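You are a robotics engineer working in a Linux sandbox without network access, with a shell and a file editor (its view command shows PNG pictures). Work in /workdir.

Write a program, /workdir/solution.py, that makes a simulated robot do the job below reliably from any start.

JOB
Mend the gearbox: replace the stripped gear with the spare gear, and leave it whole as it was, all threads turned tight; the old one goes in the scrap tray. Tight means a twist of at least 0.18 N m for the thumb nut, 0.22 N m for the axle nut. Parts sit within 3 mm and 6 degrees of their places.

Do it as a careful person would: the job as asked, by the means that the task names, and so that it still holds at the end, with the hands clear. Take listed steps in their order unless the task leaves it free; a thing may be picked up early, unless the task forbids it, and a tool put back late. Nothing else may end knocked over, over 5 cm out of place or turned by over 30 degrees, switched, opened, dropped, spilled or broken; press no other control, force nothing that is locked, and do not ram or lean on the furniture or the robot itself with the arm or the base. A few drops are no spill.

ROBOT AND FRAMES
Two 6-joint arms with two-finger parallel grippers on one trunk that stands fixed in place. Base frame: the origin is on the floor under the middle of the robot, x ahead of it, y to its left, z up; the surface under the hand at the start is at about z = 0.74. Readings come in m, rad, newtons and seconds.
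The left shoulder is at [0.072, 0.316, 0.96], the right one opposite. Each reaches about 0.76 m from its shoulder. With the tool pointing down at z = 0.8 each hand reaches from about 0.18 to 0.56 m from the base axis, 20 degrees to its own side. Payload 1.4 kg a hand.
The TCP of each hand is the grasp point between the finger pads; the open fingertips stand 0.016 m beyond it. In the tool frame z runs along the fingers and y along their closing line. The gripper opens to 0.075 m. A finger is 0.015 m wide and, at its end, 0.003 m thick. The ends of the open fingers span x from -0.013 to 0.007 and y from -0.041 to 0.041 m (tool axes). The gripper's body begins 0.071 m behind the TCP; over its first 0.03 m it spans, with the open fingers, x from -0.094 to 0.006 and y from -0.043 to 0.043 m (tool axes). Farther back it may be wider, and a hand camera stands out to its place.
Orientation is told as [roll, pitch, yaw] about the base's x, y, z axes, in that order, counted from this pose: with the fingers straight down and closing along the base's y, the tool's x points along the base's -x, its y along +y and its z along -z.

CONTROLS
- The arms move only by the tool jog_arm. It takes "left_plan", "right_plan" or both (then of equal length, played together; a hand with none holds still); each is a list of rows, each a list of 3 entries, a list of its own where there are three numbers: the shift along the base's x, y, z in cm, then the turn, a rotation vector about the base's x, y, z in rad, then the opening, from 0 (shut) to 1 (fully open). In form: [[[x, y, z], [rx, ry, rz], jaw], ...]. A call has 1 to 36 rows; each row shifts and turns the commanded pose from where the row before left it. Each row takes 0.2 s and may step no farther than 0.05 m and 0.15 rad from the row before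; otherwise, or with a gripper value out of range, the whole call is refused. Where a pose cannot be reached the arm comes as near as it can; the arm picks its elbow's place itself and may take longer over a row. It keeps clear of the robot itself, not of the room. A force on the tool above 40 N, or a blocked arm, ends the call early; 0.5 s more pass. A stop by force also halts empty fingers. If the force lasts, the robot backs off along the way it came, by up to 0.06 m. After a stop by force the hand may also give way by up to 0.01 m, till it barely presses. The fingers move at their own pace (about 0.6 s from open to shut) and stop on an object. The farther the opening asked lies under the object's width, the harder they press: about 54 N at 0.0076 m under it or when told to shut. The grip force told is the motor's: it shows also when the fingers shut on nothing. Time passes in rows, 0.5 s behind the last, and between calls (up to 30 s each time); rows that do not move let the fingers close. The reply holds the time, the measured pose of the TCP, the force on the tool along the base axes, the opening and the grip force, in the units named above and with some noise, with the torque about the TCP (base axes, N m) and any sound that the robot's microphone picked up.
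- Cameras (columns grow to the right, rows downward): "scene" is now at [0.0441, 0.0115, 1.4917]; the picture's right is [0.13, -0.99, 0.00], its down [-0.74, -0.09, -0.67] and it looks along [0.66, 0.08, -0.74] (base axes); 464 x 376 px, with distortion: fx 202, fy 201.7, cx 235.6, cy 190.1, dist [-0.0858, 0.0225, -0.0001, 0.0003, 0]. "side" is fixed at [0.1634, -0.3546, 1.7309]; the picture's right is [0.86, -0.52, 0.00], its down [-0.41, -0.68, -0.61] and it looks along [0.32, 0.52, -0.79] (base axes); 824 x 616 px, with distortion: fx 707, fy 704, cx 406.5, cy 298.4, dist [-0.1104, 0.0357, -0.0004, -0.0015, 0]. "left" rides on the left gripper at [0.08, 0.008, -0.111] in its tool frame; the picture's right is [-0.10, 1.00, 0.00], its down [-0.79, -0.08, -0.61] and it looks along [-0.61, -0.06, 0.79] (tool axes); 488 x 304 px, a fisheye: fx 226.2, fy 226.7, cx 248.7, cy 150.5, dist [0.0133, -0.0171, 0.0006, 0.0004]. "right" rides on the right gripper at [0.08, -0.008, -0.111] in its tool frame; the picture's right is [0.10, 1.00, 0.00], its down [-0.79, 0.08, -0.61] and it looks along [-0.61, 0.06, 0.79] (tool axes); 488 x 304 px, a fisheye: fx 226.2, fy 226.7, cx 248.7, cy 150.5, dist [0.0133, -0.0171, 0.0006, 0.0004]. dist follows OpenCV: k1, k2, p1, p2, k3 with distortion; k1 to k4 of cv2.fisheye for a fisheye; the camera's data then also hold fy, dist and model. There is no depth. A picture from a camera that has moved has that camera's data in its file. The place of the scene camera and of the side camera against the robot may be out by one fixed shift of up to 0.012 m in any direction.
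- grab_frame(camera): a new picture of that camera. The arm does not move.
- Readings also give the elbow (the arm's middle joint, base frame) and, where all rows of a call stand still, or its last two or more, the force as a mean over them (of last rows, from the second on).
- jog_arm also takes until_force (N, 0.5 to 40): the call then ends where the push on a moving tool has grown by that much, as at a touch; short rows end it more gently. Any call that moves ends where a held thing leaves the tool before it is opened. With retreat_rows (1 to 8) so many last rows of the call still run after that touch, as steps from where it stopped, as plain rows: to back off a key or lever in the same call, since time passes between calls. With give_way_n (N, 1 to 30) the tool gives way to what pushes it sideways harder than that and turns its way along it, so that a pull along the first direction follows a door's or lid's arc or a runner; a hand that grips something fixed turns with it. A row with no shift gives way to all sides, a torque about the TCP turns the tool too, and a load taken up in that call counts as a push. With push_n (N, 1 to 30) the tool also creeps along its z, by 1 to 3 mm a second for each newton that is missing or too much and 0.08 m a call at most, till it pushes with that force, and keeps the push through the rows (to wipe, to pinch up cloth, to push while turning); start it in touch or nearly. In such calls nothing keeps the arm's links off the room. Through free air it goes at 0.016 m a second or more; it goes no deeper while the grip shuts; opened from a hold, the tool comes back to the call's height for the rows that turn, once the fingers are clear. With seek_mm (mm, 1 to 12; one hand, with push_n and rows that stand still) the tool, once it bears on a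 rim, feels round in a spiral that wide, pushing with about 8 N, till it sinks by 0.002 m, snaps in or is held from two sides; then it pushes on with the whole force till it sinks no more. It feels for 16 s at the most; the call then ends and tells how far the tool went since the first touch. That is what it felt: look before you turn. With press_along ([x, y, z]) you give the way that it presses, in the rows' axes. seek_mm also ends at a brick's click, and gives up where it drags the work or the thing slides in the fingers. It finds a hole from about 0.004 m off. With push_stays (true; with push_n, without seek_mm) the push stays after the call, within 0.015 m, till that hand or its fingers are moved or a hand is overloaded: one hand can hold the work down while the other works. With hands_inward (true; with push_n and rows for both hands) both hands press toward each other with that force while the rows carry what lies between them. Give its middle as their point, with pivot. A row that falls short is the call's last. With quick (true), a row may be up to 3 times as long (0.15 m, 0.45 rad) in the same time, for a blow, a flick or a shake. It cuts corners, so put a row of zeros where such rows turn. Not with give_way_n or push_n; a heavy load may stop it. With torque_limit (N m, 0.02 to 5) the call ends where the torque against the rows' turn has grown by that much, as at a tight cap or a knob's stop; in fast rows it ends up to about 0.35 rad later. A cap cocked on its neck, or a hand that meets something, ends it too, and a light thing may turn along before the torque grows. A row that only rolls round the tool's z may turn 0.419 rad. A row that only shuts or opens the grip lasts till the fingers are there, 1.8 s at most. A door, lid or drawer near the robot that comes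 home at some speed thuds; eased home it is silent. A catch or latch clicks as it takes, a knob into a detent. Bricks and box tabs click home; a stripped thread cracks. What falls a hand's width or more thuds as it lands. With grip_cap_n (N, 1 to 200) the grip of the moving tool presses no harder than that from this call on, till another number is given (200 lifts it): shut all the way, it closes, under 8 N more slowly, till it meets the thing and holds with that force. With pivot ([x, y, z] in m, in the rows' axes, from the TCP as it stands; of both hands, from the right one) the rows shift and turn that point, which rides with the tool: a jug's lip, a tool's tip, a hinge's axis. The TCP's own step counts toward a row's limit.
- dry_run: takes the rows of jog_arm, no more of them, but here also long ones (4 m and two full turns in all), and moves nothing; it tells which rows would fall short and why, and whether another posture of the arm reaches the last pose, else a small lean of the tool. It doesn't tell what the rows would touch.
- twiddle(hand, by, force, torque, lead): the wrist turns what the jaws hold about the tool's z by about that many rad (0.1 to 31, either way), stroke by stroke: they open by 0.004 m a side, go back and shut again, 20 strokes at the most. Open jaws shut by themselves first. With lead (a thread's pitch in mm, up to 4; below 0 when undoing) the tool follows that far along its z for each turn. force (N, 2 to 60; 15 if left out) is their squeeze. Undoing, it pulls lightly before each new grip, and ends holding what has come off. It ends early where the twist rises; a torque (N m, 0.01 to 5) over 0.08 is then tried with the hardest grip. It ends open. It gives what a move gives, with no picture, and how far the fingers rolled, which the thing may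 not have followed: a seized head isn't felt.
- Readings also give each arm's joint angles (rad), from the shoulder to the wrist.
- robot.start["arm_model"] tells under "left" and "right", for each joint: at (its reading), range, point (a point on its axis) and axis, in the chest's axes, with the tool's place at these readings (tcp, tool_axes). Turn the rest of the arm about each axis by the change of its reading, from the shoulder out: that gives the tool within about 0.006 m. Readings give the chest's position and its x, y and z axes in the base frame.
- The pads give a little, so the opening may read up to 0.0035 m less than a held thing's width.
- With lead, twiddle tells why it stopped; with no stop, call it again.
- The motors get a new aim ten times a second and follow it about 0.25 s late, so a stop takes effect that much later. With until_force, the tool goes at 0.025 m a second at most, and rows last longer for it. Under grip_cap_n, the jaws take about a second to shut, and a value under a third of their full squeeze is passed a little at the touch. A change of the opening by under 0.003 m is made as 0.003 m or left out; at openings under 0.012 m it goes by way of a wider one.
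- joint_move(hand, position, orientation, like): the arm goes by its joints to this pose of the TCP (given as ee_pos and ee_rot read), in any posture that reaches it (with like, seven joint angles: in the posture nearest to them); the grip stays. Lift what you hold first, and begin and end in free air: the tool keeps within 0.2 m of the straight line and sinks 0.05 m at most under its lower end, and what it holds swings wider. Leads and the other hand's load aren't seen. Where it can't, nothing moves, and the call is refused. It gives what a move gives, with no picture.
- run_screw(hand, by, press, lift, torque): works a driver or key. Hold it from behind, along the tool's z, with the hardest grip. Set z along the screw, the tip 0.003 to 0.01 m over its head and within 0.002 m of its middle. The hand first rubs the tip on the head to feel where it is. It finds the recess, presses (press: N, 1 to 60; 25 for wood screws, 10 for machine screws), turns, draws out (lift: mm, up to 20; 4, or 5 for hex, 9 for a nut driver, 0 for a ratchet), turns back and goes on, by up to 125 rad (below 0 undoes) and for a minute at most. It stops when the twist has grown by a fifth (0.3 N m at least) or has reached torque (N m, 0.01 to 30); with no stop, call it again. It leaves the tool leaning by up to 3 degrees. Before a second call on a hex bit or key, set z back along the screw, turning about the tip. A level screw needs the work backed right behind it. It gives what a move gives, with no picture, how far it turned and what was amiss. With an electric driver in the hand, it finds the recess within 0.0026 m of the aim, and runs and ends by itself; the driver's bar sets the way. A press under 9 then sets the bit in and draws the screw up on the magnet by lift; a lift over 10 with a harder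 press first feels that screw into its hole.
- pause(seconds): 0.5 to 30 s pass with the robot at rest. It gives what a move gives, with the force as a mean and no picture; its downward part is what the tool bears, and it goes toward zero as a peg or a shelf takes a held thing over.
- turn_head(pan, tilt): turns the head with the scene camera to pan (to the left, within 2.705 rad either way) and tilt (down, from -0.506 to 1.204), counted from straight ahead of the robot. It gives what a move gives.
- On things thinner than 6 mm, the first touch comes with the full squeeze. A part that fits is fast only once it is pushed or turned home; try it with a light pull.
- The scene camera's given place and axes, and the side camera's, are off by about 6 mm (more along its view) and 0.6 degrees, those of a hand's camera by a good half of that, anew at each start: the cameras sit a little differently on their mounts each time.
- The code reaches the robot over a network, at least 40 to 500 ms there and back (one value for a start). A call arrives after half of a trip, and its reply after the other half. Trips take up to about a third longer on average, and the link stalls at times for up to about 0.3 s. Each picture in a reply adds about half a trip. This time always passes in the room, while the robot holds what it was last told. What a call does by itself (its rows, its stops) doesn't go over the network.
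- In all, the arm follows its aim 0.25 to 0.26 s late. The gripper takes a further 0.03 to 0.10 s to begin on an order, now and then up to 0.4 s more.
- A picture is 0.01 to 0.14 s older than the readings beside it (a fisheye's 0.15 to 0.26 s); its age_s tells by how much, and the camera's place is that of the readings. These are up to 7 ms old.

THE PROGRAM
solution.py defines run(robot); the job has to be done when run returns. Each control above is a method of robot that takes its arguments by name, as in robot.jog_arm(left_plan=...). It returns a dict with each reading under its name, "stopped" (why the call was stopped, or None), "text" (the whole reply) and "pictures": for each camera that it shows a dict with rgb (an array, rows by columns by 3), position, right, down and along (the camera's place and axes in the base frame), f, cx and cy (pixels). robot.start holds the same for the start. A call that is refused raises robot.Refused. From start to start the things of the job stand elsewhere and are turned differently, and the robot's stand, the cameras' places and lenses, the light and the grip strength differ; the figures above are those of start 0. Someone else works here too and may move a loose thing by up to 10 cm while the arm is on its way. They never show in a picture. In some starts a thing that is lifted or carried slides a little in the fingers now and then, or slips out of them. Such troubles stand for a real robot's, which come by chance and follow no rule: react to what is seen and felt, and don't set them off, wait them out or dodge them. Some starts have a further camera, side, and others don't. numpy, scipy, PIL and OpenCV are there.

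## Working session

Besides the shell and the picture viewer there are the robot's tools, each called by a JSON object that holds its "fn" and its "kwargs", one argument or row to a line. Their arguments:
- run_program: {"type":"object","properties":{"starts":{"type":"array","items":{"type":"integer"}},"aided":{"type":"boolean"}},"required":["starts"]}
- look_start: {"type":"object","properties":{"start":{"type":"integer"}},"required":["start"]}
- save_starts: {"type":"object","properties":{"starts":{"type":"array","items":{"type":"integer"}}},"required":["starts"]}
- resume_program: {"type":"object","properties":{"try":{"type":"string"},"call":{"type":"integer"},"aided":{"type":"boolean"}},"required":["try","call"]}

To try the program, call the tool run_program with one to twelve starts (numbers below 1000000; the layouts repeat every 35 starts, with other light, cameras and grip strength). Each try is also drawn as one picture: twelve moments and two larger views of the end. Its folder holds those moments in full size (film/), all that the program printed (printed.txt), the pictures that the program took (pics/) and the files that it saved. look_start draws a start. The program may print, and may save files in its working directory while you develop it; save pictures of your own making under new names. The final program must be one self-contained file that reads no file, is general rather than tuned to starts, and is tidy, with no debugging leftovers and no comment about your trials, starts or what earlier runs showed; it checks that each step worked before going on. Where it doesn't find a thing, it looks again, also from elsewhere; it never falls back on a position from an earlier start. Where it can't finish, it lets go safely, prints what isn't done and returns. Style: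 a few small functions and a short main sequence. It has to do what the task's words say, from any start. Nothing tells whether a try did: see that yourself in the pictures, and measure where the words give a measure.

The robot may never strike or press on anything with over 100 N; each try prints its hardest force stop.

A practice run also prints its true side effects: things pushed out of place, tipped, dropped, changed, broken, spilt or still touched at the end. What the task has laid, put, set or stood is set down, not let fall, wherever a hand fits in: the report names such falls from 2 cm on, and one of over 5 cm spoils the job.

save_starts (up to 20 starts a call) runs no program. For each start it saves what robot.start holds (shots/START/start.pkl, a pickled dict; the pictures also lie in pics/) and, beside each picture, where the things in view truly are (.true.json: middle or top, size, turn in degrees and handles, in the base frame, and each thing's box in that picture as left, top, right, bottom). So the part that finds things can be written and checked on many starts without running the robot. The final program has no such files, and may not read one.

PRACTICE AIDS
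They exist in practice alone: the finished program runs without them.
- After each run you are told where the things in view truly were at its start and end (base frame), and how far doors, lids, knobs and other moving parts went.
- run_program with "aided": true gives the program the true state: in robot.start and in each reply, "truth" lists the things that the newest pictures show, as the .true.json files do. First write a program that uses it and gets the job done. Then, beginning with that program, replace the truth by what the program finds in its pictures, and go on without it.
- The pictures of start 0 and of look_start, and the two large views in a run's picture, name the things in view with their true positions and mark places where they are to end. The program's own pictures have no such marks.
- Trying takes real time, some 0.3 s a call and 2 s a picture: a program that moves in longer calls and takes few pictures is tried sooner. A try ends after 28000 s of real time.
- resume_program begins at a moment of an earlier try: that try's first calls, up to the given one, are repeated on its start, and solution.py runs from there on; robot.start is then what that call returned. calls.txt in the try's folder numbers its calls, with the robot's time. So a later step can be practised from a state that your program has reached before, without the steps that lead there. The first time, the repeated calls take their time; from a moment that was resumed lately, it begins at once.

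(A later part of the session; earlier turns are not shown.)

{"fn": "run_program", "kwargs": {
  "starts": [35,36,39,41,44,60],
  "aided": true
}}

```text
start 35: the program crashed; ended at 447 s after 211 calls; force stops 0; side effects: drive wheel is still touched; picture: runs/026_start35/film.png
truly, at the start (base frame, m): spare gear middle [0.614, 0.213, 0.754], turned -5.0 degrees; output gear middle [0.507, 0.35, 0.827], turned -90.0 degrees; drive wheel middle [0.507, 0.35, 0.854], turned -90.0 degrees; bearing bridge middle [0.507, 0.317, 0.809], turned -90.0 degrees; spacer middle [0.507, 0.35, 0.877], turned -90.0 degrees; thumb nut middle [0.507, 0.398, 0.821], turned -90.0 degrees; thumb nut middle [0.507, 0.237, 0.821], turned -90.0 degrees; axle nut middle [0.507, 0.35, 0.891], turned -90.0 degrees; stripped gear middle [0.507, 0.307, 0.786], turned -90.0 degrees; scrap tray top [0.54, -0.203, 0.744], turned -88.0 degrees; scrap tray middle [0.54, -0.203, 0.754], turned -88.0 degrees
truly, at the end (base frame, m): spare gear middle [0.614, 0.213, 0.754], turned -5.0 degrees; output gear middle [0.507, 0.35, 0.827], turned -90.0 degrees; drive wheel middle [0.502, 0.349, 0.909], turned -90.0 degrees; bearing bridge middle [0.507, 0.317, 0.809], turned -90.0 degrees; spacer middle [0.416, 0.438, 0.744], turned -130.0 degrees; thumb nut middle [0.507, 0.398, 0.821], turned -90.0 degrees; thumb nut middle [0.507, 0.237, 0.821], turned -90.0 degrees; axle nut middle [0.378, 0.336, 0.749], turned 109.0 degrees; stripped gear middle [0.507, 0.307, 0.786], turned -90.0 degrees; scrap tray top [0.54, -0.203, 0.744], turned -88.0 degrees; scrap tray middle [0.54, -0.203, 0.754], turned -88.0 degrees; leaflet middle [0.844, 0.204, 0.873], turned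 -92.0 degrees
ut_aside spacer 201
   real time 02:21:53 ('spacer', array([415.4, 438.3, 740. ]), [(array([416., 438., 744.]), -130.0, 0)])
>> put_aside wheel
202 t432  move l  tcp [ -0.8  -2.6 160.7] yaw 90 miss [-0.8 -2.6 -1.3] F [0.7 0.2 0.7] w 56.1 
204 t433  fit l err [ -1.8   1.3   0.4  23.1 -17.2 -17.5] box 0.78   
205 t436  move l  tcp [  0.1   0.7 136.6] yaw 90 miss [ 0.1  0.7 -0.4] F [-0.7  0.2  1.7] w 56.1 
206 t437  grip 0 w 37.2  tcp [ -0.1   1.  135.9] yaw 90 
>> lift_off
207 t441  move l  off [-2.1 -1.1 55.8 -4.  14.3 -2.5] miss [-1.4 -0.9 -6.6] F [-5.5 -1.2 -3.7] w 37.2 
208 t443  move l  off [-3.3 -0.8 57.2 -4.8 14.7 -0.7] miss [-1.2  0.3 -6.6] F [ 4.9  0.3 -1.2] w 37.2 
Trying again: the wheel does not come off.
>> free_hands
>> lift_off
210 t445  move l  off [-5.  -0.2 56.1 -6.2 20.8  1.3] miss [-2.2  0.3 -6.3] F [ 2.8  1.2 -1.7] w 37.2 
211 t447  move l  off [-6.8 -1.  56.3 -8.3 27.3  1.2] miss [-1.5 -0.7 -7.8] F [ 3.7  0.4 -3. ] w 37.2 
Traceback (most recent call last):
  File "/workdir/src/job.py", line 558, in insist
    return step(bench, *parts)
  File "/workdir/dev.py", line 76, in g
    r=f(*a,**k)
  File "/workdir/src/job.py", line 483, in put_aside
    if not take_off(bench, part):
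           ~~~~~~~~^^^^^^^^^^^^^
  File "/workdir/src/job.py", line 478, in take_off
    lift_off(bench)
    ~~~~~~~~^^^^^^^
  File "/workdir/dev.py", line 76, in g
    r=f(*a,**k)
  File "/workdir/src/job.py", line 270, in lift_off
    raise Failed(f'the {part.name} does not come off')
arm.Failed: the wheel does not come off

During handling of the above exception, another exception occurred:

Traceback (most recent call last):
  File "solution.py", line 8, in run
    job.mend(b)
    ~~~~~~~~^^^
  File "/workdir/src/job.py", line 572, in mend
    insist(bench, put_aside, part)
    ~~~~~~^^^^^^^^^^^^^^^^^^^^^^^^
  File "/workdir/src/job.py", line 563, in insist
    free_hands(bench)
    ~~~~~~~~~~^^^^^^^
  File "/workdir/dev.py", line 76, in g
    r=f(*a,**k)
  File "/workdir/src/job.py", line 547, in free_hands
    lift_off(bench)
    ~~~~~~~~^^^^^^^
  File "/workdir/dev.py", line 76, in g
    r=f(*a,**k)
  File "/workdir/src/job.py", line 270, in lift_off
    raise Failed(f'the {part.name} does not come off')
arm.Failed: the wheel does not come off

start 36: the program ran to its end; ended at 3702 s after 1492 calls; force stops 0; side effects: none; picture: runs/026_start36/film.png
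truly, at the start (base frame, m): spare gear middle [0.388, 0.234, 0.754], turned -78.0 degrees; output gear middle [0.457, 0.35, 0.827], turned -90.0 degrees; drive wheel middle [0.457, 0.35, 0.854], turned -90.0 degrees; bearing bridge middle [0.457, 0.317, 0.809], turned -90.0 degrees; spacer middle [0.457, 0.35, 0.877], turned -90.0 degrees; thumb nut middle [0.457, 0.398, 0.821], turned -90.0 degrees; thumb nut middle [0.457, 0.237, 0.821], turned -90.0 degrees; axle nut middle [0.457, 0.35, 0.891], turned -90.0 degrees; stripped gear middle [0.457, 0.307, 0.786], turned -90.0 degrees; scrap tray top [0.618, -0.167, 0.744], turned -106.0 degrees; scrap tray middle [0.618, -0.167, 0.754], turned -106.0 degrees
truly, at the end (base frame, m): spare gear middle [0.457, 0.307, 0.786], turned -129.0 degrees; output gear middle [0.457, 0.35, 0.827], turned -86.0 degrees; drive wheel middle [0.457, 0.35, 0.854], turned -83.0 degrees; bearing bridge middle [0.457, 0.317, 0.809], turned -90.0 degrees; spacer middle [0.457, 0.35, 0.877], turned -104.0 degrees; thumb nut middle [0.457, 0.398, 0.821], turned -36.0 degrees; thumb nut middle [0.457, 0.237, 0.821], turned 162.0 degrees; axle nut middle [0.457, 0.35, 0.891], turned 17.0 degrees; stripped gear middle [0.617, -0.166, 0.758], turned -62.0 degrees; scrap tray top [0.618, -0.167, 0.744], turned -106.0 degrees; scrap tray middle [0.618, -0.167, 0.754], turned -106.0 degrees
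z 0.11 w 37.2 stops so far: 1 [(893.0, -82.0)]
1439 t3588  fit l err [-1.3  1.3  0.5 10.5  3.4 -4.6] box 0.72   
1440  stroke yaw 103 rise -1.6 h 2.4 nut [ 1.3  0.1 17.2] F [1.4 0.  3.3] Mz -0.06 w 36.3 stops so far: 1 | stopped in row 6 (left hand): the torque grew by the [(893.0, -94.0)]
1443 t3594  fit l err [-0.9  0.3  0.5  6.8  0.8 -7.5] box 0.72   
>> tighten axle nut
1444 t3596  grip 0 w 37.4  tcp [  0.3  -1.3 163.7] yaw 115 stops so far: 1
<< tighten False 
1451 t3604  fit l err [-1.   0.4  0.7  5.   1.2 -3.8] box 0.73   
1452 t3606  move l  tcp [  0.4   1.1 163.6] yaw 115 miss [0.4 1.1 0.2] F [1.7 0.3 0.5] w 58.3 stops so far: 1
1454  stroke yaw -109 rise -0.8 h 2.3 nut [-2.7  1.  18.4] F [3.  1.3 0.8] Mz 0.10 w 37.4 stops so far: 1 [(892.0, 32.0)]
1458 t3626  fit l err [-1.2  1.2  0.4 10.   2.7 -5.6] box 0.74   
1460  stroke yaw -110 rise -1.5 h 1.6 nut [-2.2  2.8 17.6] F [3.8 0.6 0.5] Mz 0.06 w 37.2 stops so far: 1 [(892.0, 169.0)]
1464 t3650  fit l err [-1.3  1.2  0.5 12.4  2.7 -6.1] box 0.74   
1465  stroke yaw 91 rise -0.5 h 0.8 nut [-0.1 -0.4 18. ] F [-1.3  0.8  2.3] Mz -0.09 w 36.1 stops so far: 1 | stopped in row 7 (left hand): the torque grew by the [(891.0, 145.0)]
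1468 t3656  fit l err [-1.2  0.8  0.5 10.6  1.4 -5.9] box 0.72   
>> tighten axle nut
1469 t3659  grip 0 w 37.4  tcp [  0.   -0.5 161.6] yaw 115 stops so far: 1
<< tighten False 
1476 t3666  fit l err [-1.3  1.1  0.5  8.7  2.1 -4.3] box 0.71   
1477 t3668  move l  tcp [  0.9   1.4 163. ] yaw 115 miss [0.9 1.4 1.3] F [3.6 0.9 0.1] w 57.6 stops so far: 1
1478  stroke yaw -1 rise -0.7 h 0.7 nut [-2.2 -2.1 19.6] F [-1.9 -0.4 -1. ] Mz -0.50 w 36.1 stops so far: 1 | stopped in row 22 (left hand): the torque grew by th [(891.0, 18.0)]
1481 t3682  fit l err [-1.3  1.1  0.5 12.9  3.3 -6. ] box 0.74   
>> tighten axle nut
1482 t3684  grip 0 w 37.0  tcp [ -0.   -0.2 161.4] yaw 115 stops so far: 1
<< tighten True 
1488 t3691  grip 58 w 58.3  tcp [ -0.2  -0.  160.9] yaw 108 stops so far: 1
1489 t3693  move l  tcp [ -2.4  -0.4 188. ] yaw 108 miss [-2.2 -0.4 -0.9] F [ 0.8  0.7 -1.4] w 58.3 stops so far: 1
>> height_on_pin axle nut
1490 t3693  fit l err [-0.5 -0.1  0.3 10.  -0.7 -5.7] box 0.68   
<< height_on_pin 0.0002895492574752634 
checkpoint put_on axle nut 1490
   real time 03:06:30 ('axle nut', array([457.1, 349.6, 882. ]), [(array([457., 350., 891.]), 17.0, 0)])
1491 t3701  move l  tcp [-153.6  -51.   213.2] yaw -0 miss [ 3.5 -1.4  3.2] F [2.  0.5 1.7] w 58.3 stops so far: 1
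ALL DONE

start 39: the program crashed; ended at 494 s after 212 calls; force stops 0; side effects: drive wheel is still touched; picture: runs/026_start39/film.png
truly, at the start (base frame, m): spare gear middle [0.633, 0.081, 0.754], turned -140.0 degrees; output gear middle [0.507, 0.25, 0.827], turned -90.0 degrees; drive wheel middle [0.507, 0.25, 0.854], turned -90.0 degrees; bearing bridge middle [0.507, 0.217, 0.809], turned -90.0 degrees; spacer middle [0.507, 0.25, 0.877], turned -90.0 degrees; thumb nut middle [0.507, 0.298, 0.821], turned -90.0 degrees; thumb nut middle [0.507, 0.137, 0.821], turned -90.0 degrees; axle nut middle [0.507, 0.25, 0.891], turned -90.0 degrees; stripped gear middle [0.507, 0.207, 0.786], turned -90.0 degrees; scrap tray top [0.625, -0.177, 0.744], turned -107.0 degrees; scrap tray middle [0.625, -0.177, 0.754], turned -107.0 degrees
truly, at the end (base frame, m): spare gear middle [0.633, 0.081, 0.754], turned -140.0 degrees; output gear middle [0.507, 0.25, 0.827], turned -90.0 degrees; drive wheel middle [0.5, 0.25, 0.909], turned -90.0 degrees; bearing bridge middle [0.507, 0.217, 0.809], turned -90.0 degrees; spacer middle [0.418, 0.338, 0.744], turned -117.0 degrees; thumb nut middle [0.507, 0.298, 0.821], turned -90.0 degrees; thumb nut middle [0.507, 0.137, 0.821], turned -90.0 degrees; axle nut middle [0.378, 0.275, 0.749], turned -63.0 degrees; stripped gear middle [0.507, 0.207, 0.786], turned -90.0 degrees; scrap tray top [0.625, -0.177, 0.744], turned -107.0 degrees; leaflet middle [0.857, 0.146, 0.873], turned -85.0 degrees; scrap tray middle [0.625, -0.177, 0.754], turned -107.0 degrees
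aside spacer 202
   real time 02:22:06 ('spacer', array([416.8, 337.9, 740. ]), [(array([418., 338., 744.]), -117.0, 0)])
>> put_aside wheel
203 t477  move l  tcp [ -1.6  -0.  158.4] yaw 90 miss [-1.6 -0.  -3.6] F [-0.2  0.   1.5] w 56.1 
205 t478  fit l err [  1.    5.1   3.7  -8.7 -45.4  50.4] box 0.76   
206 t481  move l  tcp [  0.2  -0.5 137.2] yaw 90 miss [ 0.2 -0.5  0.2] F [-0.1  0.   1.4] w 56.1 
207 t483  grip 0 w 37.2  tcp [  0.2  -0.6 136.7] yaw 90 
>> lift_off
208 t487  move l  off [-2.   1.  53.3  1.5 19.8  0. ] miss [-1.4  0.9 -9.1] F [-4.5  0.5 -3.1] w 37.2 
209 t489  move l  off [-3.8  1.1 57.2  2.2 25.7 -0.2] miss [-1.5  0.1 -4.1] F [ 3.4 -0.2 -1. ] w 37.2 
Trying again: the wheel does not come off.
>> free_hands
>> lift_off
211 t492  move l  off [-4.9  1.9 56.2  2.  29.7  1.6] miss [-2.1  0.3 -6.2] F [ 5.3 -0.3 -0.4] w 37.2 
212 t494  move l  off [-7.5  1.9 56.6  1.9 34.8  1.5] miss [-2.4 -0.  -7.6] F [ 5.6  0.3 -1.2] w 37.2 
Traceback (most recent call last):
  File "/workdir/src/job.py", line 558, in insist
    return step(bench, *parts)
  File "/workdir/dev.py", line 76, in g
    r=f(*a,**k)
  File "/workdir/src/job.py", line 483, in put_aside
    if not take_off(bench, part):
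           ~~~~~~~~^^^^^^^^^^^^^
  File "/workdir/src/job.py", line 478, in take_off
    lift_off(bench)
    ~~~~~~~~^^^^^^^
  File "/workdir/dev.py", line 76, in g
    r=f(*a,**k)
  File "/workdir/src/job.py", line 270, in lift_off
    raise Failed(f'the {part.name} does not come off')
arm.Failed: the wheel does not come off

During handling of the above exception, another exception occurred:

Traceback (most recent call last):
  File "solution.py", line 8, in run
    job.mend(b)
    ~~~~~~~~^^^
  File "/workdir/src/job.py", line 572, in mend
    insist(bench, put_aside, part)
    ~~~~~~^^^^^^^^^^^^^^^^^^^^^^^^
  File "/workdir/src/job.py", line 563, in insist
    free_hands(bench)
    ~~~~~~~~~~^^^^^^^
  File "/workdir/dev.py", line 76, in g
    r=f(*a,**k)
  File "/workdir/src/job.py", line 547, in free_hands
    lift_off(bench)
    ~~~~~~~~^^^^^^^
  File "/workdir/dev.py", line 76, in g
    r=f(*a,**k)
  File "/workdir/src/job.py", line 270, in lift_off
    raise Failed(f'the {part.name} does not come off')
arm.Failed: the wheel does not come off

start 41: the program ran to its end; ended at 2187 s after 855 calls; force stops 0; side effects: none; picture: runs/026_start41/film.png
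truly, at the start (base frame, m): spare gear middle [0.334, 0.198, 0.754], turned 144.0 degrees; output gear middle [0.457, 0.25, 0.827], turned -90.0 degrees; drive wheel middle [0.457, 0.25, 0.854], turned -90.0 degrees; bearing bridge middle [0.457, 0.217, 0.809], turned -90.0 degrees; spacer middle [0.457, 0.25, 0.877], turned -90.0 degrees; thumb nut middle [0.457, 0.298, 0.821], turned -90.0 degrees; thumb nut middle [0.457, 0.137, 0.821], turned -90.0 degrees; axle nut middle [0.457, 0.25, 0.891], turned -90.0 degrees; stripped gear middle [0.457, 0.207, 0.786], turned -90.0 degrees; scrap tray top [0.474, -0.041, 0.744], turned 86.0 degrees; scrap tray middle [0.474, -0.041, 0.754], turned 86.0 degrees
truly, at the end (base frame, m): spare gear middle [0.457, 0.207, 0.786], turned 126.0 degrees; output gear middle [0.457, 0.25, 0.827], turned -92.0 degrees; drive wheel middle [0.456, 0.25, 0.854], turned -92.0 degrees; bearing bridge middle [0.457, 0.218, 0.809], turned -90.0 degrees; spacer middle [0.457, 0.25, 0.877], turned -91.0 degrees; thumb nut middle [0.457, 0.298, 0.821], turned -42.0 degrees; thumb nut middle [0.457, 0.137, 0.821], turned 180.0 degrees; axle nut middle [0.457, 0.25, 0.891], turned -54.0 degrees; stripped gear middle [0.476, -0.041, 0.758], turned -90.0 degrees; scrap tray top [0.474, -0.041, 0.744], turned 86.0 degrees; scrap tray middle [0.474, -0.041, 0.754], turned 86.0 degrees
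3.6 16.2] F [ 5.6  0.2 -1.2] Mz 0.10 w 37.8  [(895.0, 99.0)]
797 t2034  fit l err [ 1.4  5.   0.3 24.4  6.8 58.8] box 0.74   
799  stroke yaw -115 rise -3.1 h 4.5 nut [-6.  -2.9 15.8] F [ 3.6  0.  -1.4] Mz 0.08 w 36.7  [(895.0, -129.0)]
803 t2057  fit l err [ 1.5  4.5  0.7 23.5  5.4 58.4] box 0.75   
805  stroke yaw -115 rise -2.6 h 3.7 nut [-2.9 -3.8 15.9] F [ 5.7 -0.2  0.5] Mz 0.06 w 36.4  [(894.0, 9.0)]
809 t2078  fit l err [ 1.5  4.6  0.6 21.9  4.5 57.8] box 0.72   
810 t2080  nudge [0.8 2. ]  tcp [  0.   -0.3 163. ] yaw 110
812  stroke yaw -115 rise -2.1 h 2.9 nut [-4.6 -3.7 15.9] F [ 4.6 -0.4 -1.2] Mz 0.06 w 37.1  [(893.0, 147.0)]
816 t2100  fit l err [ 1.1  4.8  0.4 24.2  7.6 58.4] box 0.73   
817  stroke yaw 99 rise -0.2 h 2.1 nut [ 3.   0.7 19.4] F [-0.3  0.6  2.7] Mz -0.06 w 37.4 stopped in row 6 (left hand): the torque grew by the amount asked; the [(893.0, 136.0)]
820 t2106  fit l err [ 1.4  4.8  0.5 24.6  6.  58.7] box 0.72   
>> tighten axle nut
821 t2107  grip 0 w 37.4  tcp [  1.2  -1.6 163.3] yaw 110 
<< tighten False 
828 t2114  fit l err [ 1.7  5.   0.5 24.9  5.  57.8] box 0.72   
829 t2116  move l  tcp [  1.9   1.  164.6] yaw 110 miss [1.9 1.  1.5] F [ 2.2 -0.1  0.6] w 58.3 
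830 t2118  nudge [-1.9 -1. ]  tcp [  1.2  -0.6 164.8] yaw 110
832  stroke yaw -115 rise -2.3 h 2.1 nut [-6.4 -3.9 18.4] F [ 5.6 -1.2 -0.2] Mz 0.05 w 36.4  [(892.0, -98.0)]
836 t2138  fit l err [ 1.5  4.6  0.7 20.3  6.  60.1] box 0.72   
838  stroke yaw -114 rise -2.3 h 1.3 nut [-3.7 -3.4 16.6] F [ 2.3 -0.2 -0.4] Mz 0.08 w 37.1  [(891.0, 40.0)]
842 t2160  fit l err [ 1.6  4.8  0.4 23.7  5.6 59.4] box 0.73   
843  stroke yaw 19 rise -1.0 h 0.5 nut [ 4.2 -3.9 17.5] F [ 2.  -0.4  0.5] Mz -0.38 w 37.4 stopped in row 19 (left hand): the torque grew by the amount asked; th [(891.0, -52.0)]
846 t2171  fit l err [ 1.4  4.6  0.8 21.5  4.  57.5] box 0.73   
>> tighten axle nut
847 t2173  grip 0 w 36.4  tcp [  0.7  -0.2 161.7] yaw 110 
<< tighten True 
851 t2177  grip 58 w 58.3  tcp [  0.6   0.5 161.5] yaw 107 
852 t2180  move l  tcp [  1.1   0.8 189.4] yaw 107 miss [ 0.5  0.3 -0.1] F [ 0.6 -0.2 -1. ] w 58.3 
>> height_on_pin axle nut
853 t2180  fit l err [ 2.1  3.7  0.3 23.9  1.2 55.2] box 0.65   
<< height_on_pin 0.0006541521463504507 
checkpoint put_on axle nut 853
   real time 02:45:21 ('axle nut', array([456.9, 249.9, 882. ]), [(array([457., 250., 891.]), -54.0, 0)])
854 t2186  move l  tcp [-150.8   48.9  213.2] yaw -0 miss [ 6.1 -1.1  3.2] F [3.2 0.6 0.6] w 58.3 
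ALL DONE

start 44: the program crashed; ended at 693 s after 306 calls; force stops 0; side effects: none; picture: runs/026_start44/film.png
truly, at the start (base frame, m): spare gear middle [0.685, 0.093, 0.754], turned 82.0 degrees; output gear middle [0.507, 0.15, 0.827], turned -90.0 degrees; drive wheel middle [0.507, 0.15, 0.854], turned -90.0 degrees; bearing bridge middle [0.507, 0.117, 0.809], turned -90.0 degrees; spacer middle [0.507, 0.15, 0.877], turned -90.0 degrees; thumb nut middle [0.507, 0.198, 0.821], turned -90.0 degrees; thumb nut middle [0.507, 0.037, 0.821], turned -90.0 degrees; axle nut middle [0.507, 0.15, 0.891], turned -90.0 degrees; stripped gear middle [0.507, 0.107, 0.786], turned -90.0 degrees; scrap tray top [0.491, -0.151, 0.744], turned -175.0 degrees; scrap tray middle [0.491, -0.151, 0.754], turned -175.0 degrees
truly, at the end (base frame, m): spare gear middle [0.685, 0.093, 0.754], turned 82.0 degrees; output gear middle [0.507, 0.15, 0.827], turned -90.0 degrees; drive wheel middle [0.507, 0.15, 0.854], turned -90.0 degrees; bearing bridge middle [0.507, 0.117, 0.809], turned -90.0 degrees; spacer middle [0.507, 0.15, 0.877], turned -90.0 degrees; thumb nut middle [0.507, 0.198, 0.821], turned -90.0 degrees; thumb nut middle [0.507, 0.037, 0.821], turned -90.0 degrees; axle nut middle [0.484, 0.103, 0.869], turned 18.0 degrees; stripped gear middle [0.507, 0.107, 0.786], turned -90.0 degrees; scrap tray top [0.491, -0.151, 0.744], turned -175.0 degrees; scrap tray middle [0.491, -0.151, 0.754], turned -175.0 degrees; leaflet middle [0.895, -0.072, 0.873], turned -88.0 degrees
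ying again: the axle nut was not found.
>> free_hands
274 t638  grip 75 w 73.3  tcp [  -9.7 -195.7  216.3] yaw 73 
276 t640  grip 75 w 75.0  tcp [-210.5 -447.7  207.6] yaw 0 
>> put_aside axle nut
277 t647  move l  tcp [-39.7 -39.5 200. ] yaw 0 miss [ 0.3  0.5 -0. ] F [ 5.5 -2.   1.3] w 73.3 
>> height_on_pin axle nut
279 t648  fit l err [  0.4  -1.3  -1.5  25.7  15.2 -27.2] box 0.68   
<< height_on_pin None 
>> fetch axle nut
281 t653  move l  tcp [-19.4  -0.2 219.4] yaw 0 miss [ 0.6 -0.2 -0.6] F [-6.2  2.  -2.4] w 73.3 
283 t654  fit l err [  0.1  -2.   -0.9  25.9  16.  -23.5] box 0.67   
285 t660  move l  tcp [-122.1 -151.4  218.5] yaw -29 miss [-2.1 -1.4 -1.5] F [-4.1  3.8 -1.2] w 73.3 
287 t661  fit l err [  3.    2.8  -1.3  27.9  18.6 -21.9] box 0.68   
289 t668  move l  tcp [-150.5   51.8  224.2] yaw 46 miss [-0.5  1.8  4.2] F [ 2.8 -0.8  0.7] w 73.3 
291 t669  fit l err [  0.2  -2.9   0.5  17.8  22.1 -25.9] box 0.61   
293 t674  move l  tcp [-202.6  -98.7  216.4] yaw 0 miss [-2.6  1.3 -3.6] F [-3.4  2.2 -1. ] w 73.3 
295 t675  fit l err [  0.9   2.2   1.3  21.   20.  -23.3] box 0.63   
297 t682  move l  tcp [ -10.7 -193.4  209.8] yaw 72 miss [-10.7   6.6 -10.2] F [ 2.  -1.6  1.2] w 73.3 
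299 t683  fit l err [ -2.4   0.4  -3.5  25.2  27.  -20.7] box 0.78   
Traceback (most recent call last):
  File "solution.py", line 8, in run
    job.mend(b)
    ~~~~~~~~^^^
  File "/workdir/src/job.py", line 572, in mend
    insist(bench, put_aside, part)
    ~~~~~~^^^^^^^^^^^^^^^^^^^^^^^^
  File "/workdir/src/job.py", line 558, in insist
    return step(bench, *parts)
  File "/workdir/dev.py", line 76, in g
    r=f(*a,**k)
  File "/workdir/src/job.py", line 484, in put_aside
    fetch(bench, part, bench.left)
    ~~~~~^^^^^^^^^^^^^^^^^^^^^^^^^
  File "/workdir/dev.py", line 76, in g
    r=f(*a,**k)
  File "/workdir/src/job.py", line 193, in fetch
    hand, yaw, slant, as_wished = locate(bench, part, arm, lean)
                                  ~~~~~~^^^^^^^^^^^^^^^^^^^^^^^^
  File "/workdir/src/job.py", line 163, in locate
    for part.T in whereabouts(bench, part):
                  ~~~~~~~~~~~^^^^^^^^^^^^^
  File "/workdir/src/job.py", line 99, in whereabouts
    raise Failed(f'the {part.name} was not found')
arm.Failed: the axle nut was not found

start 60: the program crashed; ended at 1117 s after 396 calls; force stops 0; side effects: none; picture: runs/026_start60/film.png
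truly, at the start (base frame, m): spare gear middle [0.546, 0.277, 0.754], turned -91.0 degrees; output gear middle [0.457, 0.35, 0.827], turned -90.0 degrees; drive wheel middle [0.457, 0.35, 0.854], turned -90.0 degrees; bearing bridge middle [0.457, 0.317, 0.809], turned -90.0 degrees; spacer middle [0.457, 0.35, 0.877], turned -90.0 degrees; thumb nut middle [0.457, 0.237, 0.821], turned -90.0 degrees; axle nut middle [0.457, 0.35, 0.891], turned -90.0 degrees; stripped gear middle [0.457, 0.307, 0.786], turned -90.0 degrees; scrap tray top [0.483, -0.12, 0.744], turned -109.0 degrees; scrap tray middle [0.483, -0.12, 0.754], turned -109.0 degrees
truly, at the end (base frame, m): spare gear middle [0.546, 0.277, 0.754], turned -91.0 degrees; output gear middle [0.277, 0.338, 0.779], turned -171.0 degrees; drive wheel middle [0.46, 0.522, 0.758], turned 179.0 degrees; bearing bridge middle [0.321, 0.185, 0.745], turned -53.0 degrees; spacer middle [0.359, 0.416, 0.744], turned -101.0 degrees; thumb nut middle [0.358, 0.361, 0.747], turned -58.0 degrees; thumb nut middle [0.437, 0.163, 0.747], turned 177.0 degrees; axle nut middle [0.338, 0.286, 0.749], turned 99.0 degrees; stripped gear middle [0.305, 0.45, 0.754], turned 17.0 degrees; scrap tray top [0.483, -0.12, 0.744], turned -109.0 degrees; scrap tray middle [0.483, -0.12, 0.754], turned -109.0 degrees
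54.]), 17.0, 0)]
<< sight True 
395 t1116  move l  tcp [-158.1   87.7   63.6] yaw 32 miss [ -5.2 -12.6  -2.3] F [-1.5 -1.8  0. ] w 48.0 left hand out of reach, approached as far as the arm can: row 2 (row 2: the arm would meet the robot's body; short by 0.006 m and 0.07 rad)
Traceback (most recent call last):
  File "solution.py", line 8, in run
    job.mend(b)
    ~~~~~~~~^^^
  File "/workdir/src/job.py", line 573, in mend
    insist(bench, scrap, parts['stripped gear'])
    ~~~~~~^^^^^^^^^^^^^^^^^^^^^^^^^^^^^^^^^^^^^^
  File "/workdir/src/job.py", line 558, in insist
    return step(bench, *parts)
  File "/workdir/dev.py", line 76, in g
    r=f(*a,**k)
  File "/workdir/src/job.py", line 509, in scrap
    fetch(bench, part, arm, lean)
    ~~~~~^^^^^^^^^^^^^^^^^^^^^^^^
  File "/workdir/dev.py", line 76, in g
    r=f(*a,**k)
  File "/workdir/src/job.py", line 193, in fetch
    hand, yaw, slant, as_wished = locate(bench, part, arm, lean)
                                  ~~~~~~^^^^^^^^^^^^^^^^^^^^^^^^
  File "/workdir/src/job.py", line 171, in locate
    bench.travel(hand, raised(grasp_pose(part, guess[:3, 3], yaw, slant), 0.035))
    ~~~~~~~~~~~~^^^^^^^^^^^^^^^^^^^^^^^^^^^^^^^^^^^^^^^^^^^^^^^^^^^^^^^^^^^^^^^^^
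  File "/workdir/src/bench.py", line 132, in travel
    self.move(arm, *[hand_pose(w[:3], *w[3:]) for w in way], goal)
    ~~~~~~~~~^^^^^^^^^^^^^^^^^^^^^^^^^^^^^^^^^^^^^^^^^^^^^^^^^^^^^
  File "/workdir/dev.py", line 62, in move
    try: move0(s,arm,*p,**k)
         ~~~~~^^^^^^^^^^^^^^
  File "/workdir/src/bench.py", line 113, in move
    arm.resync()
    ~~~~~~~~~~^^
  File "/workdir/src/arm.py", line 168, in resync
    self.read(self.robot.joint_move(hand=self.side, position=self.aim[:3, 3].tolist(), orientation=angles.tolist()))
              ~~~~~~~~~~~~~~~~~~~~~^^^^^^^^^^^^^^^^^^^^^^^^^^^^^^^^^^^^^^^^^^^^^^^^^^^^^^^^^^^^^^^^^^^^^^^^^^^^^^^^
  File "/workdir/dev.py", line 12, in f
    r=getattr(s.r,name)(**k);s.n+=1;s.log.append(pickle.dumps((s.n,name,k,{a:b for a,b in r.items() if a!='pictures'})))
Refused: it found no way there; nothing moved
```

```bash
cd /workdir; grep -E "checkpoint|Trying|real time" runs/026_start41/printed.txt | cut -c1-200;  grep -E "checkpoint|Trying|real time" runs/026_start36/printed.txt | cut -c1-200
```

```text
checkpoint survey  29
   real time 02:16:19
checkpoint put_aside axle nut 99
   real time 02:19:21 ('axle nut', array([358.2, 339.8, 740. ]), [(array([357., 340., 749.]), -83.0, 0)])
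checkpoint put_aside spacer 112
   real time 02:19:41 ('spacer', array([437.1, 380. , 740. ]), [(array([438., 377., 744.]), -168.0, 0)])
checkpoint put_aside wheel 127
   real time 02:20:05 ('wheel', array([334.8,  62.7, 740. ]), [(array([335.,  62., 758.]), 140.0, 0)])
checkpoint put_aside near thumb nut 191
   real time 02:23:08 ('near thumb nut', array([353.9, 259.9, 740. ]), [(array([457., 298., 821.]), -90.0, 0), (array([354., 261., 747.]), 57.0, 0)])
checkpoint put_aside far thumb nut 312
   real time 02:27:30 ('far thumb nut', array([375.6, 399. , 740. ]), [(array([377., 399., 747.]), -136.0, 0), (array([354., 261., 747.]), 57.0, 0)])
checkpoint put_aside bridge 327
   real time 02:27:58 ('bridge', array([274.3, 337.9, 740. ]), [(array([274., 341., 745.]), 96.0, 0)])
checkpoint put_aside output gear 340
   real time 02:28:22 ('output gear', array([440.8, 461.1, 740. ]), [(array([442., 459., 779.]), 174.0, 0)])
checkpoint scrap stripped gear 367
   real time 02:29:07 ('stripped gear', array([477.8, -44.3, 744. ]), [(array([476., -41., 758.]), -90.0, 0)])
checkpoint put_on spare gear 392
   real time 02:29:42 ('spare gear', array([456.9, 207. , 772. ]), [(array([457., 207., 786.]), 125.0, 0)])
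checkpoint put_on output gear 420
   real time 02:30:38 ('output gear', array([456.9, 249.9, 788. ]), [(array([457., 250., 827.]), -90.0, 0)])
checkpoint put_on bridge 451
   real time 02:31:32 ('bridge', array([456.9, 217.3, 804. ]), [(array([457., 218., 809.]), -90.0, 0)])
checkpoint put_on far thumb nut 608
   real time 02:36:26 ('far thumb nut', array([456.8, 297.6, 814. ]), [(array([457., 298., 821.]), -42.0, 0), (array([354., 261., 747.]), 57.0, 0)])
checkpoint put_on near thumb nut 703
   real time 02:40:14 ('near thumb nut', array([457. , 136.9, 814. ]), [(array([457., 298., 821.]), -42.0, 0), (array([457., 137., 821.]), 180.0, 0)])
checkpoint put_on wheel 733
   real time 02:40:57 ('wheel', array([456.9, 249.9, 836. ]), [(array([456., 250., 854.]), -92.0, 0)])
checkpoint put_on spacer 751
   real time 02:41:24 ('spacer', array([456.9, 249.9, 873.3]), [(array([457., 250., 877.]), -90.0, 0)])
checkpoint put_on axle nut 853
   real time 02:45:21 ('axle nut', array([456.9, 249.9, 882. ]), [(array([457., 250., 891.]), -54.0, 0)])
checkpoint survey  29
   real time 02:16:13
checkpoint put_aside axle nut 101
   real time 02:19:24 ('axle nut', array([337.9, 398.7, 740. ]), [(array([338., 400., 749.]), -19.0, 0)])
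checkpoint put_aside spacer 116
   real time 02:19:47 ('spacer', array([339.2, 298.9, 740. ]), [(array([339., 298., 744.]), 122.0, 0)])
Trying again: the wheel left the fingers.
checkpoint put_aside wheel 146
   real time 02:20:30 ('wheel', array([440.7, 519.9, 740. ]), [(array([442., 520., 758.]), -178.0, 0)])
checkpoint put_aside near thumb nut 207
   real time 02:23:29 ('near thumb nut', array([440.3, 159.1, 740. ]), [(array([457., 398., 821.]), -90.0, 0), (array([440., 162., 747.]), -177.0, 0)])
checkpoint put_aside far thumb nut 334
   real time 02:27:59 ('far thumb nut', array([339.4, 458.5, 740. ]), [(array([339., 459., 747.]), -118.0, 0), (array([440., 162., 747.]), -177.0, 0)])
checkpoint put_aside bridge 348
   real time 02:28:24 ('bridge', array([319.3, 180.8, 740. ]), [(array([323., 181., 745.]), -54.0, 0)])
checkpoint put_aside output gear 362
   real time 02:28:52 ('output gear', array([297.3, 519.3, 740. ]), [(array([300., 520., 779.]), 166.0, 0)])
checkpoint scrap stripped gear 395
   real time 02:29:42 ('stripped gear', array([ 626.5, -164.9,  744. ]), [(array([ 617., -166.,  758.]), -62.0, 0)])
checkpoint put_on spare gear 420
   real time 02:30:22 ('spare gear', array([457.2, 306.7, 772. ]), [(array([457., 307., 786.]), -126.0, 0)])
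checkpoint put_on output gear 481
   real time 02:31:53 ('output gear', array([457.1, 349.6, 788. ]), [(array([457., 350., 827.]), -90.0, 0)])
Trying again: the left arm was stopped: stopped in row 24 (left hand): the arm was blocked (hand on something outside); the commanded pose is now the measured one.
checkpoint put_on bridge 517
   real time 02:32:44 ('bridge', array([457.1, 317. , 804. ]), [(array([457., 317., 809.]), -90.0, 0)])
checkpoint put_on far thumb nut 663
   real time 02:37:37 ('far thumb nut', array([456.9, 397.3, 814. ]), [(array([457., 398., 821.]), -36.0, 0), (array([440., 162., 747.]), -177.0, 0)])
Trying again: the near thumb nut does not get tight.
Trying again: the near thumb nut does not get tight.
checkpoint put_on near thumb nut 1195
   real time 02:57:32 ('near thumb nut', array([457.3, 236.6, 814. ]), [(array([457., 398., 821.]), -36.0, 0), (array([457., 237., 821.]), 162.0, 0)])
Trying again: the wheel does not go on.
checkpoint put_on wheel 1352
   real time 03:01:14 ('wheel', array([457.1, 349.6, 836. ]), [(array([457., 350., 854.]), -83.0, 0)])
checkpoint put_on spacer 1378
   real time 03:01:57 ('spacer', array([457.1, 349.6, 873.3]), [(array([457., 350., 877.]), -104.0, 0)])
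checkpoint put_on axle nut 1490
   real time 03:06:30 ('axle nut', array([457.1, 349.6, 882. ]), [(array([457., 350., 891.]), 17.0, 0)])
```

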